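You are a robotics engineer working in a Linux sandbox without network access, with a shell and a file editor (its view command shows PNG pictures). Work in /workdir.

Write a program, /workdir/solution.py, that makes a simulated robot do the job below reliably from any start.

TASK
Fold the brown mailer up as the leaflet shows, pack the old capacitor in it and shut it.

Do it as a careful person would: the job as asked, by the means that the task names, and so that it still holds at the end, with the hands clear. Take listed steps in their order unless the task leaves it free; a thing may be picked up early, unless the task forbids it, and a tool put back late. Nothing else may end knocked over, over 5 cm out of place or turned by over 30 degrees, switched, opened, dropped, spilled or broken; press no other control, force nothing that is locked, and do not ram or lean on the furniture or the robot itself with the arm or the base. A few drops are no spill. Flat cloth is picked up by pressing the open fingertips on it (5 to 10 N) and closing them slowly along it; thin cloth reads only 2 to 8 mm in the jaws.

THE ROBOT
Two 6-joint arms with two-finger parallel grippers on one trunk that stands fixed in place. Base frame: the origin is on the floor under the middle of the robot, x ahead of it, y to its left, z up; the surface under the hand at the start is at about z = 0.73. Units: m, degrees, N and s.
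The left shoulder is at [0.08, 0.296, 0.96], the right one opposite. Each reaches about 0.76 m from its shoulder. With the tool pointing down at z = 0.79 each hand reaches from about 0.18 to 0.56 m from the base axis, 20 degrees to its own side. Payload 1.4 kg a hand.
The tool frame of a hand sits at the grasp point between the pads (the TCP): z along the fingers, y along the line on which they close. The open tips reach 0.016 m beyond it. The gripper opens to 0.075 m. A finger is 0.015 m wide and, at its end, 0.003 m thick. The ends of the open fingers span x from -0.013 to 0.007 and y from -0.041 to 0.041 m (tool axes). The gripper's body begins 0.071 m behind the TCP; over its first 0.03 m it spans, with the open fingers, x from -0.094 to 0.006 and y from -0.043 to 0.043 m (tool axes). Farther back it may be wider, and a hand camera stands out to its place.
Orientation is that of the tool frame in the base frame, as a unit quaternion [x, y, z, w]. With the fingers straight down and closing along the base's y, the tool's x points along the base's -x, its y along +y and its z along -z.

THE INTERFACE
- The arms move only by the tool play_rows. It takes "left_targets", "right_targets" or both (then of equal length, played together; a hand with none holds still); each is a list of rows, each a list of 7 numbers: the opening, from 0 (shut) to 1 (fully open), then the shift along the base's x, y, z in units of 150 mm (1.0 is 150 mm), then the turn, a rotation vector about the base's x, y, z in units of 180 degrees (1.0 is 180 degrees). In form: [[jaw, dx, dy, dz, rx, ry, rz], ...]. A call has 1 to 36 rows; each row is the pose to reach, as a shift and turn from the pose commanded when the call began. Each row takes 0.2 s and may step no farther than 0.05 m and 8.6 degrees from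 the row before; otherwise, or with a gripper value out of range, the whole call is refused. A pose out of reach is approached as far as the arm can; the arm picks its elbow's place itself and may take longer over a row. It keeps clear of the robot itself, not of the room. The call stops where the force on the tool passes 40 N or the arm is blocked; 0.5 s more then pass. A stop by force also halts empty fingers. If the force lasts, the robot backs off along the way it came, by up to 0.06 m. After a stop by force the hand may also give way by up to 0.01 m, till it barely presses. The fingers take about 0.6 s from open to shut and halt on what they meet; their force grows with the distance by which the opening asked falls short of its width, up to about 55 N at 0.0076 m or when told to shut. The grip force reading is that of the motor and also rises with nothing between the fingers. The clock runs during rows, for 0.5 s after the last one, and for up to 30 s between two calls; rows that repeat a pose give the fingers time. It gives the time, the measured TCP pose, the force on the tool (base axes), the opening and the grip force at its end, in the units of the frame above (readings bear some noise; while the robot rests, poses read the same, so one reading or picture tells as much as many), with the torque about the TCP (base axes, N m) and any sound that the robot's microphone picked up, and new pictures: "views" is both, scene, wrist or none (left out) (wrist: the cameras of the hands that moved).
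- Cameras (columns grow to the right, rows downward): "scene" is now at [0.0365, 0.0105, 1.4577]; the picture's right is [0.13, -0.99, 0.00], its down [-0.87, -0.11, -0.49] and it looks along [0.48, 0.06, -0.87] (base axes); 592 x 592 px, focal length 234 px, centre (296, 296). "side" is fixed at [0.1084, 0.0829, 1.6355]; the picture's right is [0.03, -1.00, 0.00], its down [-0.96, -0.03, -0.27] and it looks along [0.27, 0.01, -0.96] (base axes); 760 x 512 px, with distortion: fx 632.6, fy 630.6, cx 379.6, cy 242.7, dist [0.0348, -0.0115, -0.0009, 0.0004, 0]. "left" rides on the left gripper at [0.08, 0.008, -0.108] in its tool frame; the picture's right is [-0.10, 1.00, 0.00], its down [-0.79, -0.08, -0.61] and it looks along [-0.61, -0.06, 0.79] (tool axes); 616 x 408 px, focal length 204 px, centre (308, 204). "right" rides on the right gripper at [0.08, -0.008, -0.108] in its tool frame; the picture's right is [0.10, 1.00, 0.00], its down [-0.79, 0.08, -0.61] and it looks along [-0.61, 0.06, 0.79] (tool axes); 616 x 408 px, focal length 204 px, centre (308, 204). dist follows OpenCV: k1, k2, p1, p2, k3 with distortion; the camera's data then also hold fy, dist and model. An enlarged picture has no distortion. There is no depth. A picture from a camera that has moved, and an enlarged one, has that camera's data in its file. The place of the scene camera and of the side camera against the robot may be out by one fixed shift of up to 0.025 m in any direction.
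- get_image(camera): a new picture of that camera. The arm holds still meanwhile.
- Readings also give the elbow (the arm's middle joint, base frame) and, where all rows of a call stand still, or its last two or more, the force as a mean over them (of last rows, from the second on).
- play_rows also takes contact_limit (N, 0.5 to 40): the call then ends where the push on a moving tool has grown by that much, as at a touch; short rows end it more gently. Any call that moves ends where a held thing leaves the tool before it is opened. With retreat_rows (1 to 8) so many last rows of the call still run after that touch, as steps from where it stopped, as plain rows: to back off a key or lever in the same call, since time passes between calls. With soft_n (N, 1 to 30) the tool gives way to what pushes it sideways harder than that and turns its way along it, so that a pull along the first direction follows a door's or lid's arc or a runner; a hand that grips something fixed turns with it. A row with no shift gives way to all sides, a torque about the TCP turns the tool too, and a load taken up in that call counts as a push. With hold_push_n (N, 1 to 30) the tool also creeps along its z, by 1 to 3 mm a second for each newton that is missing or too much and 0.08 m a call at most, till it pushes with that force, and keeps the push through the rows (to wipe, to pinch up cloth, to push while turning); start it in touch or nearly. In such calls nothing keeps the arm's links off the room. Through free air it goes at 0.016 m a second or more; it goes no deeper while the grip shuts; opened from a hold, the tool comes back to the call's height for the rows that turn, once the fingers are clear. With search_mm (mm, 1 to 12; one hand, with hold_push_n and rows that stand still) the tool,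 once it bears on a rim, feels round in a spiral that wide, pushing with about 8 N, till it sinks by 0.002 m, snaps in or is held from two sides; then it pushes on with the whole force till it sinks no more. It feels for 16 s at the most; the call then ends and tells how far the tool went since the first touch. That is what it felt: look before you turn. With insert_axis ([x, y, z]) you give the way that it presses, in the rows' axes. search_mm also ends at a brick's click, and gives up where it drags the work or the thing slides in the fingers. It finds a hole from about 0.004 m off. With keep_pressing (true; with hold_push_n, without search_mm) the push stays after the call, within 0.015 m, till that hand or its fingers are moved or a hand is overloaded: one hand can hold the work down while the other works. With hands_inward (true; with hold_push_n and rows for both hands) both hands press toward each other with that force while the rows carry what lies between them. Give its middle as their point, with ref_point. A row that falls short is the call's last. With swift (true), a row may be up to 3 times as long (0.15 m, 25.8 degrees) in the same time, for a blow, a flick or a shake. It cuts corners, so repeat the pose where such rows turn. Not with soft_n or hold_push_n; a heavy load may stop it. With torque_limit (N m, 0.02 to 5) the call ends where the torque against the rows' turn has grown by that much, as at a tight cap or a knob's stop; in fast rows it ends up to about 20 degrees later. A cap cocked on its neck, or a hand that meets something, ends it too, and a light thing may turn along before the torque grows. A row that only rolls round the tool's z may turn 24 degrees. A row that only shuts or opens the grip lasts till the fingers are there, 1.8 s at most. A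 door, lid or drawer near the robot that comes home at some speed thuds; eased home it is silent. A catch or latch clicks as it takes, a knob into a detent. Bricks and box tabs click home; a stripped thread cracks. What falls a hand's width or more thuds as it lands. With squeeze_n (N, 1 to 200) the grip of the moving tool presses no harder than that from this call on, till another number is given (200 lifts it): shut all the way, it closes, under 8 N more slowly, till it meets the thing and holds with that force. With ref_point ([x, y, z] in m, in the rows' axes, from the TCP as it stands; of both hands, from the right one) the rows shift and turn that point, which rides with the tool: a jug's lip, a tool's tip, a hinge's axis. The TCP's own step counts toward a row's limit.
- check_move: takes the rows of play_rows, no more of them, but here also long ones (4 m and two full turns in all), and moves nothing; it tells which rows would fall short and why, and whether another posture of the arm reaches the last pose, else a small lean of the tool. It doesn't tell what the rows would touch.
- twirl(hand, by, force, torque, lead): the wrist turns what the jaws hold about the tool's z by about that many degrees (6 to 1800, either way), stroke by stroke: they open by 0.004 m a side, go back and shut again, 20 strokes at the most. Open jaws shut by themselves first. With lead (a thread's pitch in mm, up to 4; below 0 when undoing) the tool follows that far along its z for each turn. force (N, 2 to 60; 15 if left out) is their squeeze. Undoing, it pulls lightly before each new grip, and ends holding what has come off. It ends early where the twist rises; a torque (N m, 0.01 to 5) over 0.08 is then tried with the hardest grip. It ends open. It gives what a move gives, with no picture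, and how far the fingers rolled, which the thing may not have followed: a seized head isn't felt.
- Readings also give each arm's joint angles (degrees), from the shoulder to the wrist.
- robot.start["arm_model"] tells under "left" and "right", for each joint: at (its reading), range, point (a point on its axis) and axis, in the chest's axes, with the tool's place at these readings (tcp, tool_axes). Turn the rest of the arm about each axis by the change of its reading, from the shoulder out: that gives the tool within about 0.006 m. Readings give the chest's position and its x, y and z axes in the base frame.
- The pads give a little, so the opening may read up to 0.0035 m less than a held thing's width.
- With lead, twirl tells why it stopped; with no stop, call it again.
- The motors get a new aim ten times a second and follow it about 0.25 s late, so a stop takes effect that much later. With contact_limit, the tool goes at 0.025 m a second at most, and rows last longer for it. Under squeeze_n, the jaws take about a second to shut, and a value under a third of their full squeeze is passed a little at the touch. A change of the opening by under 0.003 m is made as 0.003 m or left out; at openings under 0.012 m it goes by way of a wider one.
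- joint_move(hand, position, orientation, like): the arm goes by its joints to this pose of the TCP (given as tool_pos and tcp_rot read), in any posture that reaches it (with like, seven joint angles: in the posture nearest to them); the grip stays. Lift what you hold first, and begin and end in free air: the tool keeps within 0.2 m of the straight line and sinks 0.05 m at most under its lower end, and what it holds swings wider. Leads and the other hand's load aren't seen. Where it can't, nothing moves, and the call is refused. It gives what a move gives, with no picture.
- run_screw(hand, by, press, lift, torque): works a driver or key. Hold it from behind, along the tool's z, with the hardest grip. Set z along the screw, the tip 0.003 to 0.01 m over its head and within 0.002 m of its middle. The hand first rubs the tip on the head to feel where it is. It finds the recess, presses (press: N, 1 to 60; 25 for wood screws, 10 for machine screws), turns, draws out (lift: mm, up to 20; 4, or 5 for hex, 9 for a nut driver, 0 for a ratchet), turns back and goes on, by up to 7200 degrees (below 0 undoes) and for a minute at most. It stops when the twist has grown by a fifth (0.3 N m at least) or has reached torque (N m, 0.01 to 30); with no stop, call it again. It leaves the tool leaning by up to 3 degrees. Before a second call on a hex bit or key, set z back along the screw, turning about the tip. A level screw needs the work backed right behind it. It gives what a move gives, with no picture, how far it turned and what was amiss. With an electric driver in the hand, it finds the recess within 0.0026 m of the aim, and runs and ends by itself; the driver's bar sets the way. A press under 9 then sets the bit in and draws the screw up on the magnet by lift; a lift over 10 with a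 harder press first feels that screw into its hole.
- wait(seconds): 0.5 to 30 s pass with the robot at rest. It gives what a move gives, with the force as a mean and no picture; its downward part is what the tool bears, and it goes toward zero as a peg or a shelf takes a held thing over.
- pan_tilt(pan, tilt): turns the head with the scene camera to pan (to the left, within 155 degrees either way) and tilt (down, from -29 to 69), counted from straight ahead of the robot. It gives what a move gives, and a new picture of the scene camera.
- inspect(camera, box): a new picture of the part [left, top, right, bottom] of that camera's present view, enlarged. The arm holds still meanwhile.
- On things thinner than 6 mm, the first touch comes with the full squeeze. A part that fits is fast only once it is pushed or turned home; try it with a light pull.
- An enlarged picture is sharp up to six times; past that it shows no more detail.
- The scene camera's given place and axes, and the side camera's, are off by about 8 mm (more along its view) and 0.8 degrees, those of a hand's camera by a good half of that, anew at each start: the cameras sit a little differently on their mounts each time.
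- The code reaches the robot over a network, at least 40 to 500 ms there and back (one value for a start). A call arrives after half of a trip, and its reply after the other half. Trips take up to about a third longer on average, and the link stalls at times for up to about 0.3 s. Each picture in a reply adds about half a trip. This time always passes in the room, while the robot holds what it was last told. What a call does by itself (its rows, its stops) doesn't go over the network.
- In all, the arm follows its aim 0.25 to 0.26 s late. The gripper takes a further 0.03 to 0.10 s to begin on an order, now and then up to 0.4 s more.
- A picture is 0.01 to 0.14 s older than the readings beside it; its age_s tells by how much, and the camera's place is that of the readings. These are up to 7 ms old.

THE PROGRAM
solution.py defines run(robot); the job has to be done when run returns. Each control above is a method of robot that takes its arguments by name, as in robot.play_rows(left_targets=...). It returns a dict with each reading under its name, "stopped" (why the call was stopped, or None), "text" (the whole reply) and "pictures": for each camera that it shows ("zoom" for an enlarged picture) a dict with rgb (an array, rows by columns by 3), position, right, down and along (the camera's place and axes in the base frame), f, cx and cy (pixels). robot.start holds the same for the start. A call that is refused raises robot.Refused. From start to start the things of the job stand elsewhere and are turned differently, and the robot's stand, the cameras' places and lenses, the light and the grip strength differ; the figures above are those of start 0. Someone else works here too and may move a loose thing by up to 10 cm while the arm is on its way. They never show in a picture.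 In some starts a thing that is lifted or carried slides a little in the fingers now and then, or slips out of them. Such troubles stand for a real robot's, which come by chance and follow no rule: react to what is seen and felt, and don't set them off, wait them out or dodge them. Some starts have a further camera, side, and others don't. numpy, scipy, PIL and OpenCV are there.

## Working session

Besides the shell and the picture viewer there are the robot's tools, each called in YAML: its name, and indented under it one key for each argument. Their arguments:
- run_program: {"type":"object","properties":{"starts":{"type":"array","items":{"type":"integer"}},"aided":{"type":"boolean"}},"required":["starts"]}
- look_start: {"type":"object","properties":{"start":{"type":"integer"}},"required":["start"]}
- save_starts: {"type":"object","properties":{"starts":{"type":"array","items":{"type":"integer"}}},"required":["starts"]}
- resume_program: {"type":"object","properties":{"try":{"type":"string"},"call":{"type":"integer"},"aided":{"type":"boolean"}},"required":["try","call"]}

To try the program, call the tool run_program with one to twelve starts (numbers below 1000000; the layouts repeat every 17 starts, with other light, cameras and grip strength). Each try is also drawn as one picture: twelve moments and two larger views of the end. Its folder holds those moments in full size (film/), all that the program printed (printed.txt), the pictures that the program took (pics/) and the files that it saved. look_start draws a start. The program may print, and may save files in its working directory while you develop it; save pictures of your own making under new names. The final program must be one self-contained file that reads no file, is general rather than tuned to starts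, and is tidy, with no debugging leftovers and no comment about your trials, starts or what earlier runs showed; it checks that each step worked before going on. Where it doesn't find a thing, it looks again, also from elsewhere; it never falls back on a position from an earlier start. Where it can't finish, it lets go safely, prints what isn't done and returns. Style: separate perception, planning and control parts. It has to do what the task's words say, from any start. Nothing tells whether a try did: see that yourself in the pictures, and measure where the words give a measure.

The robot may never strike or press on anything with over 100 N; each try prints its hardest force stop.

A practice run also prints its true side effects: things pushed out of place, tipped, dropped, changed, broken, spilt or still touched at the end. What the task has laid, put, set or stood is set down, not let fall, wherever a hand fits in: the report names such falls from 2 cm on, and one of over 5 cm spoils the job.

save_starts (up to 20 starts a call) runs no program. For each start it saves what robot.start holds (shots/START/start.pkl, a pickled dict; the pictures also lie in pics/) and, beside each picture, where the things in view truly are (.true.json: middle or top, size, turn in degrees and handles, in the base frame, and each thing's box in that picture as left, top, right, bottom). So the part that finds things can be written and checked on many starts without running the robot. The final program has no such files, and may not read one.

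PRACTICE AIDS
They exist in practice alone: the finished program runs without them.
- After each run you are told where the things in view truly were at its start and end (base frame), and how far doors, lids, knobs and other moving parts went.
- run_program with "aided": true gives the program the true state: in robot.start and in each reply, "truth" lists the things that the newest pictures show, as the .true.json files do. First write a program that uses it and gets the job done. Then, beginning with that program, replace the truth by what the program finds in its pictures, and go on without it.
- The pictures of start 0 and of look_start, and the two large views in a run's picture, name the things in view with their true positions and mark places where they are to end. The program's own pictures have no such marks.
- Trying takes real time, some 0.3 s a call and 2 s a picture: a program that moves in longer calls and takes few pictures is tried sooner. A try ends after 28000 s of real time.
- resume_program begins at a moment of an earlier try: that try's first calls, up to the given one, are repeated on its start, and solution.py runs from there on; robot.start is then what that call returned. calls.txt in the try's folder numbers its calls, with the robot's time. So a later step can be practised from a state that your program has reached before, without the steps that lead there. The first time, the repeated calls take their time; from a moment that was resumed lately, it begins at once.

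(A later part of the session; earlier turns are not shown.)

```bash
cd /workdir && cat dev/shape.py dev/truesense.py dev/dbg.py
```

```text
def panel_rims(step=5):
    """samples of every panel's outline: panel, point, tangent, and whether the edge is a cut one and not a crease"""
    parts = [rim_samples(panel[3], step) for panel in PANELS.values()]; P, T = [np.vstack(v) for v in zip(*parts)]
    owner = np.repeat(np.arange(len(parts)), [len(p) for p, _ in parts]); beyond = panel_at(P + 2 * cross(T, UP)); names = list(PANELS)
    joined = [j >= 0 and (PANELS[names[i]][0] == names[j] or PANELS[names[j]][0] == names[i]) for i, j in zip(owner, beyond)]
    return owner, P, T, ~np.array(joined)
RIMS = panel_rims()
def lineage(name): return [name] + lineage(PANELS[name][0]) if name != 'floor' else []
CARRIES = np.array([[crease in lineage(name) for crease in CREASES] for name in PANELS])
FACES = [(i, np.c_[panel[3], np.full(len(panel[3]), z)]) for i, panel in enumerate(PANELS.values()) for z in (-1.5, 1.5)]
CORNERS = np.vstack([P for _, P in FACES]), np.concatenate([[i] * len(P) for i, P in FACES]), np.cumsum([len(P) for _, P in FACES])[:-1]
SWING = {'front': (0, 130), 'back': (0, 130), 'lid': (-40, 95), 'tuck': (-10, 120), 'front ear': (-90, 125), 'back ear': (-90, 125), 'outer': (0, 95), 'top': (0, 95), 'inner': (0, 150), 'wing': (-20, 150)}
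class Shape:
    """the mailer at a frame, with its creases at given angles"""
    def __init__(s, frame, angles):
        s.frame = frame; s.angles = angles; R, t = map(np.array, zip(*placements(angles).values())); s.R = frame.R @ R; s.t = frame.out(t)
        s.corners = s.place(*CORNERS[:2])
    def place(s, P, panel): return s.turn(P, panel) + s.t[panel]
    def turn(s, v, panel): return np.einsum('nij,nj->ni', s.R[panel], v)
    def shifted(s, x):
        return Shape(Frame(s.frame.t + (*x[:2], 0), s.frame.yaw + x[2]), {name: s.angles[name] + d for name, d in zip(CREASES, np.r_[x[3:], np.zeros(len(CREASES))])})
    def speeds(s, P, panel):
        """how points on panels move with the frame's x, y and yaw and with each crease (per mm or degree)"""
        creases = [PANELS[name] for name in CREASES]; own = np.arange(1, len(PANELS))
        pivot = np.vstack([s.frame.t, s.place(np.array([(*c[1], 0) for c in creases]), own)]); axis = np.vstack([UP, s.turn(np.array([(c[2][1], -c[2][0], 0) for c in creases]), own)])
        turning = np.radians(cross(axis, P[:, None] - pivot)) * np.c_[np.ones(len(P)), CARRIES[panel]][..., None]
        return np.concatenate([np.broadcast_to([X, Y], (len(P), 2, 3)), turning], 1)
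    def silhouette(s, view, scale):
        mask = np.zeros((np.array(view.card.shape) * scale).astype(int), 'u1'); uv = np.round(((view.project(s.corners) + .5) * scale - .5).clip(-4000, 4000) * 16).astype('i4')
        for face in np.split(uv, CORNERS[2]): cv2.fillPoly(mask, [face], 1, shift=4)
        return mask
    def hides(s, eye, P, panel):
        """whether other panels lie between the eye and points on panels"""
        e = np.einsum('ki,kij->kj', eye - s.t, s.R)[:, None]; d = (P - eye) @ s.R; u = -e[..., 2] / np.where(d[..., 2] == 0, 1e-9, d[..., 2]); index = np.arange(len(s.R))[:, None]
        return ((panel_at(e + u[..., None] * d) == index) & (u > 0) & (u < 1 - 2 / np.linalg.norm(P - eye, axis=1)) & (index != panel)).any(0)
    def rims(s, view):
        """all outline samples with their panel's normal and outward direction"""
        panel, P, T, cut = RIMS; T = s.turn(T, panel); up = s.R[panel, :, 2]; return s.place(P, panel), T, cross(T, up), up
    def inner_edges(s, view):
        """the cut edges in sight: panel, point, image point and image normal"""
        panel, _, _, cut = RIMS; P, T, N, up = [v[cut] for v in s.rims(view)]; panel = panel[cut]; ray = view.pos - P
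        P = P + 1.5 * up * (np.sign((ray * up).sum(1)) * ((ray * N).sum(1) < 0))[:, None]; seen = ~s.hides(view.pos, P, panel)
        return panel[seen], P[seen], *across_edge(view, P[seen], T[seen], N[seen])
    def outer_edges(s, view):
        """the edges that bound the silhouette, likewise"""
        P, T, N, up = s.rims(view); _, n = across_edge(view, P, T, N); P = P + 1.5 * up * np.sign((view.flow(P, n) * up).sum(1))[:, None]; uv = view.project(P)
        free = lookup(s.silhouette(view, 2).astype('f4'), (uv + 1.2 * n)[None] * 2 + .5)[0] < .3
        return RIMS[0][free], P[free], (uv - .6 * n * RIMS[3][:, None])[free], n[free]
    def overlap(s, views):
        """the card less the background that the silhouettes cover, in square mm"""
        return sum(view.coarse[s.silhouette(view, .5) > 0].sum() * 4 / view.scale(s.frame.t) ** 2 for view in views)
    def edge_match(s, views):
        return sum(np.nansum(lookup(view.lines, s.inner_edges(view)[2][None])) for view in views)
class Sight(View):
    """a view prepared for fitting the mailer: `card` is 1 on card, -1 off it and 0 where the robot is in the way; `lines` marks edges within the card"""
    def prepare(s, blind, doubt):
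        s.doubt = doubt; rgb = s.rgb + 4; s.card = np.clip((np.log(rgb[..., 0] / rgb[..., 2] / s.cast) - .33) / .12, -1, 1) * ~blind
        s.coarse = cv2.resize(s.card, None, fx=.5, fy=.5, interpolation=cv2.INTER_AREA); light = np.log(rgb[..., :2].mean(-1) + 6)
        busy = np.clip(np.hypot(cv2.Sobel(light, cv2.CV_32F, 1, 0), cv2.Sobel(light, cv2.CV_32F, 0, 1)) / 8 / .07 - .2, 0, 1)
        within = cv2.erode(cv2.morphologyEx((s.card > 0).astype('u1'), cv2.MORPH_CLOSE, np.ones((7, 7), 'u1')), np.ones((7, 7), 'u1'))
        s.busy = cv2.GaussianBlur(busy, (0, 0), 1) * within; s.lines = (cv2.GaussianBlur(busy, (0, 0), 1.6) - .3) * within; return s
    def rays(s):
        v, u = np.indices(s.brown.shape, 'f4'); return np.stack([(u - s.centre[0]) / s.f, (v - s.centre[1]) / s.f, np.ones_like(u)], -1) @ s.axes.T.astype('f4')
def blind_spots(view, hand=None, balls=()):
    """the pixels in which the robot's platform, the camera's own hand (a key) or the arms' balls may hide the table"""
    rays = view.rays(); rays /= np.linalg.norm(rays, axis=-1, keepdims=True)
    blind = (rays[..., 2] < 0) & (view.pos[0] + rays[..., 0] * (895 - view.pos[2]) / np.minimum(rays[..., 2], -1e-3) < 158)
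    if hand: eye = (view.pos - hand.p) @ hand.R; blind |= behind_hand(eye, eye + 400 * rays @ hand.R, hand.w)
    for C in balls:
        for centre, radius in zip(C - view.pos, RADII): blind |= rays @ centre > np.sqrt(max(0, centre @ centre - radius ** 2))
    return blind
def slide_onto(shape, views, sizes=(16, 8, 4, 2)):
    """shift and turn the shape till its silhouettes cover the card best"""
    best = shape.overlap(views)
    for size in sizes:
        for _ in range(8):
            trials = [shape.shifted(size * d) for d in np.vstack([np.diag([1, 1, .45]), -np.diag([1, 1, .45])])]; scores = [trial.overlap(views) for trial in trials]
            if max(scores) <= best: break
            best = max(scores); shape = trials[np.argmax(scores)]
    return shape
def swing(shape, views, name, expected, toll):
    """the shape with one crease at the angle that matches best; leaving the expected angle costs a toll"""
    def worth(angle):
        trial = Shape(shape.frame, {**shape.angles, name: angle})
        if trial.corners[:, 2].min() < min(TABLE - 6, shape.corners[:, 2].min()): return -np.inf
        return trial.overlap(views) + 40 * trial.edge_match(views) - toll * min(1, abs(angle - expected) / 20)
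    low, high = SWING[name if name in SWING else name[0]]; best = max([shape.angles[name], *np.arange(low, high + 1, 6.)], key=worth)
    return Shape(shape.frame, {**shape.angles, name: max((best, best - 2, best + 2), key=worth)})
def edge_pulls(shape, view, reach):
    """for each edge sample: how it moves in the picture with the shape, how far off the picture's edge lies, and how sure that is"""
    way = np.arange(-reach - 3, reach + 3.1, .5); out = []
    for (panel, P, uv, n), image in ((shape.outer_edges(view), view.card), (shape.inner_edges(view), view.busy)):
        if not len(P): continue
        b = np.nan_to_num(lookup(image, uv[:, None] + way[:, None] * n[:, None]))
        strength = np.maximum(0, b[:, 3:-9] - b[:, 9:-3] - 1) if image is view.card else np.maximum(0, b[:, 6:-6] - .5 * (b[:, :-12] + b[:, 12:]) - .05)
        out.append((np.c_[np.einsum('nj,nkj->nk', view.flow(P, n), shape.speeds(P, panel)), n], strength))
    return [np.vstack(v) for v in zip(*out)] + [way[6:-6]]
def refine(shape, views, expected, spread, reaches=(8, 6, 4, 3, 3)):
    """fit the frame and all creases to the edges in the pictures; gives the shape and the doubt left in each of its numbers"""
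    n = 3 + len(CREASES); shifts = np.zeros(2 * len(views)); weight = 1 / np.r_[spread, np.repeat([view.doubt for view in views], 2)] ** 2
    for reach in reaches:
        J = []; strength = []
        for i, view in enumerate(views):
            moves, s, way = edge_pulls(shape, view, reach); J.append(np.zeros((len(s), len(weight)))); J[-1][:, [*range(n), n + 2 * i, n + 2 * i + 1]] = moves; strength.append(s)
        J = np.vstack(J); strength = np.vstack(strength); aim = np.r_[0, 0, 0, [expected[name] - shape.angles[name] for name in CREASES], 0 * shifts]; x = np.r_[np.zeros(n), shifts]
        for width in reach * vec(.7, .5, .35):
            pull = strength * np.exp(-((way - (J @ x)[:, None]) / width) ** 2 / 2); mass = pull.sum(1); off = pull @ way / (mass + 1e-9); w = mass / (mass + 1) / 4
            H = J.T * w @ J + np.diag(weight); x = np.linalg.solve(H, J.T * w @ off + weight * aim)
        shape = shape.shifted(x[:n]); shifts = x[n:]
    return shape, np.sqrt(np.diag(np.linalg.inv(H)))[:n]
def side_creases(s): return [(kind, s) for kind in ('front ear', 'back ear', 'outer', 'top', 'inner')]
def locked(A, s): return A['outer', s] > 80 and A['top', s] + A['inner', s] > 165
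def fit_mailer(views, frame, angles, loose):
    """the shape that the views show, sought from the expected one; the loose creases may be anywhere"""
    fixed = [name for s in (1, -1) if locked(angles, s) and ('outer', s) not in loose for name in side_creases(s)]
    shape = slide_onto(Shape(frame, angles), views)
    for name in CREASES:
        if name in loose and name[0] != 'top': shape = swing(shape, views, name, angles[name], 100)
    shape = slide_onto(shape, views, (4, 2))
    for name in CREASES:
        if name[0] != 'top' and name not in fixed: shape = swing(shape, views, name, angles[name], 100 if name in loose else 500)
    shape.angles.update({name: 90. for s in (1, -1) if locked(shape.angles, s) for name in side_creases(s)}); fixed = [name for s in (1, -1) if locked(shape.angles, s) for name in side_creases(s)]
    spread = [20, 20, 10] + [.3 if name in fixed else 3 if name[0] == 'top' else 8 for name in CREASES]
    return refine(shape.shifted(ZERO), views, shape.angles, spread)
def sense(B):
    home(B, B.busy); home(B); DBG.fresh.clear(); B.call('wait', seconds=.5)
    prior = dict(f=plain(B.f), angles=dict(B.angles), loose=set(B.loose), can=plain(B.can), packed=B.packed)
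    P = B.f.out(np.vstack([box_cloud(B.angles)[::9], box_cloud({**B.angles, **dict.fromkeys(B.loose, 20)})[::9]]))
    for camera in ('left', 'right', 'scene'): look(B, camera, P)
    T = DBG.fresh; B.f = true_frame(T); B.angles = {k: T[n]['now'] if n in T else B.angles[k] for k, n in NAMES.items()}
    if 'back wall' not in T and 'lid' in T: p = B.f.into(np.array(T['lid']['pivot']) * 1000); B.angles['back'] = np.degrees(np.arctan2(p[2] - 1.5, p[1] - 54))
    B.can = true_can(); B.packed = norm(B.can.t - B.f.t) < 50 and B.can.t[2] < TABLE + 10; B.loose = set(); log_sense(B, prior)
def can_from_hand(B):
    B.call('wait', seconds=.5); look(B, 'right', B.can.out(CAN * (1.8, 3, 1)), 10); seen = true_can()
    with open('cans.pkl', 'ab') as out: pickle.dump(dict(view=DBG.kept[-1], prior=plain(B.can), truth=plain(seen)), out)
    return Frame(seen.t, B.can.yaw + wrap(2 * (seen.yaw - B.can.yaw)) / 2)
import pickle, time, traceback
np.set_printoptions(precision=1, suppress=True, linewidth=200)
NAMES = {'front': 'front wall', 'back': 'back wall', 'lid': 'lid', 'tuck': 'tuck flap'}
for s_, n_ in ((1, 'right'), (-1, 'left')):
    for a_, b_ in (('front ear', 'front ear'), ('back ear', 'back ear'), ('outer', 'outer wall'), ('top', 'wall top'), ('inner', 'inner wall'), ('wing', 'lid wing')): NAMES[a_, s_] = f'{n_} {b_}'
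SHORT = {k: ''.join(w[0] for w in n.split()) for k, n in NAMES.items()}
class DBG: log = None; T = {}; fresh = {}; shown = {}; calls = 0; data = []; states = {}; t0 = time.time(); step = ''; B = None; map = Frame(); kept = []
def debug(*a):
    DBG.log = DBG.log or open('log.txt', 'w'); print(*a, file=DBG.log, flush=True)
def fmt(v, n=0): return ','.join(f'{round(float(x), n) + 0:.{n}f}' for x in v)
_note = Bot.note
def note(s, r):
    DBG.calls += 1
    if 'truth' in r: T = {t['name'].replace('brown mailer', '').strip(): t for t in r['truth']}; DBG.T.update(T); DBG.fresh.update(T); DBG.latest = T
    return _note(s, r)
Bot.note = note
def true_frame(T):
    P = [(0, 0)] * ('' in T); Q = [T['']['centre'][:2]] if '' in T else []
    for n, p in (('front wall', (0, -54)), ('back wall', (0, 54)), ('right outer wall', (93.3, 0)), ('left outer wall', (-93.3, 0))):
        if n in T: P.append(p); Q.append(T[n]['pivot'][:2])
    if len(P) < 3: t = DBG.T['']; return Frame(vec(*(np.array(t['centre'][:2]) * 1000), TABLE), t['yaw'])
    P = np.array(P, float); Q = np.array(Q) * 1000; p, q = P - P.mean(0), Q - Q.mean(0)
    yaw = np.degrees(np.arctan2((p[:, 0] * q[:, 1] - p[:, 1] * q[:, 0]).sum(), (p * q).sum()))
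    if '' in T: yaw = T['']['yaw'] + np.clip(wrap(yaw - T['']['yaw']), -.5, .5)
    return Frame(vec(*(Q.mean(0) - Rz(yaw)[:2, :2] @ P.mean(0)), TABLE), yaw)
def true_can():
    t = DBG.T['old capacitor']; f = Frame(vec(*(np.array(t['centre'][:2]) * 1000), t['foot_top_z'][0] * 1000), t['yaw']); return Frame(f.out((-6, 0, 0)), f.yaw)
def debug_fix(B):
    if DBG.T: B.f = true_frame(DBG.T); BLANK_SPREAD[:] = .3, .3, .15
def debug_keep(view, camera, pic): DBG.kept = DBG.kept[-5:] + [dict(camera=camera, pos=view.pos, axes=view.axes, f=pic['f'], cx=pic['cx'], cy=pic['cy'], png=cv2.imencode('.png', pic['rgb'])[1])]
def changes():
    now = {k: DBG.T[n]['now'] for k, n in NAMES.items() if n in DBG.T}; o = ' '.join(f'{SHORT[k]}={a:.0f}' for k, a in now.items() if abs(a - DBG.shown.get(k, 0)) > 1.5)
    DBG.shown.update({k: a for k, a in now.items() if abs(a - DBG.shown.get(k, 0)) > 1.5}); return o
def show(B, tag, h=None):
    o = tag
    if h:
        a = B.A[h]; p = B.tip(h, a.key.at); o += f' p {fmt(p)} e {fmt(p - B.f.into(a.key.p))} F {fmt(B.f.R.T @ a.force(a.key.at))}' + (f' w {a.opening:.0f}' if a.opening > .6 else '')
    if DBG.T:
        o += ' | ' + changes(); t = DBG.T['']; d = B.f.into(np.array(t['centre']) * 1000); dy = wrap(t['yaw'] - B.f.yaw)
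        if norm(d[:2]) > 1.8 or abs(dy) > 1.5 or t['tilt'] > 1: o += f" box {fmt(d)} y{dy:.0f} t{t['tilt']}"
    debug(o + f" @{B.last['time_s']:.0f}")
def say(s, B, t):
    h = s.h; p = B.tip(h, s.at)
    debug(f'    {t}: w {B.A[h].opening:.1f} gf {B.last[h + "_grasp_force"]} lean {s.lean(B):.1f} d {(p - s.e) @ s.flap.n:.1f}/{s.d:.0f} z {p[2]:.1f}', changes())
def debug_check(B, P):
    out = {}
    for name in P.stages:
        q, m, C = loaded(B.A[P.hand].reach, P.keys(name), B.f); hold = P.far if name in ('open', 'turn', 'press', 'out') and hasattr(P, 'far') else P.hold
        table, body = room_gap(B.room, C); v = [m.min(), table.min(), body.min() - 30]
        if hold: _, mh, H = loaded(B.A[P.other].reach, [hold, lifted(hold, 40, UP)], B.f); v += [mh.min(), arms_gap(C, H[:1]).min() - 30]
        if min(v) < 3: out[name] = fmt(v)
    if out: debug('  tight', out)
def debug_step(B, what): DBG.step = what; DBG.before = dict(B.angles), (B.f.t, B.f.yaw); debug(f'## {what} call {DBG.calls} @{B.last["time_s"]:.0f}')
def plain(f): return f and (f.t, f.yaw)
def save_state(B):
    DBG.states[round(B.last['time_s'], 1)] = dict(errors={h: a.errors for h, a in B.A.items()}, head=B.head, room=B.room.__dict__, f=plain(B.f), can=plain(B.can), angles=dict(B.angles), packed=B.packed, phase=B.phase, scene=B.pics['scene'],
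        A={h: (a.qc, a.goal, a.slip, dict(a.key.__dict__), a.jaw, a.adrift) for h, a in B.A.items()}, T=dict(DBG.T))
    pickle.dump(dict(start=DBG.start, states=DBG.states), open('states.pkl', 'wb'))
_correct = Arm.correct
def correct(s, errors): s.errors = np.array(errors); _correct(s, errors)
Arm.correct = correct
def debug_bot(robot):
    if robot.start['time_s'] < 1: DBG.start = dict(robot.start); B = Bot(robot); B.phase = 0; return B
    now = robot.start; D = pickle.load(open(f"/workdir/runs/{open('/workdir/resume.txt').read().strip()}/states.pkl", 'rb')); S = D['states'][min(D['states'], key=lambda k: abs(k - now['time_s']))]
    robot.start = DBG.start = D['start']; B = Bot(robot); DBG.T.update(S['T']); B.call('wait', seconds=.5); B.pics['scene'] = S['scene']; B.head = S['head']; B.room.__dict__.update(S['room'])
    B.f = Frame(*S['f']); B.can = Frame(*S['can']); B.angles = S['angles']; B.packed = S['packed']; B.phase = S['phase']; B.stations = stations(B)
    for h, a in B.A.items():
        a.correct(S['errors'][h]); a.reach = Reach(a); a.qc, a.goal, a.slip, k, a.jaw, a.adrift = S['A'][h]; a.key = Key(); a.key.__dict__.update(k)
    return B
def debug_end(B):
    debug(traceback.format_exc()[-1500:] if __import__('sys').exc_info()[0] else 'end'); print(f"t {B.last['time_s']:.0f} real {time.time() - DBG.t0:.0f}", dict(B.tries).values(), ' '.join(f'{SHORT[k]}={a:.0f}' for k, a in B.angles.items()))
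def log_sense(B, prior):
    fresh = DBG.fresh; truth = dict(f=plain(true_frame(fresh)), tilt=DBG.T['']['tilt'], angles={k: DBG.T[n]['now'] for k, n in NAMES.items() if n in fresh}, can=plain(true_can())) if DBG.T else None
    with open('data.pkl', 'ab') as out:
        pickle.dump(dict(step=DBG.step, before=getattr(DBG, 'before', None), prior=prior, truth=truth, views=DBG.kept[-3:], time=B.last['time_s'], got=(plain(B.f), dict(B.angles)),
            hands={h: (a.now().p, a.now().R, a.opening, arm_balls(a)[0]) for h, a in B.A.items()}), out)
    save_state(B); debug(f'   = {fmt(B.f.t[:2])} yaw {B.f.yaw:.1f} can {fmt(B.can.t)} {B.can.yaw:.0f}', ' '.join(f'{SHORT[k]}={a:.0f}' for k, a in B.angles.items() if abs(a) > 2), f'call {DBG.calls}')
```

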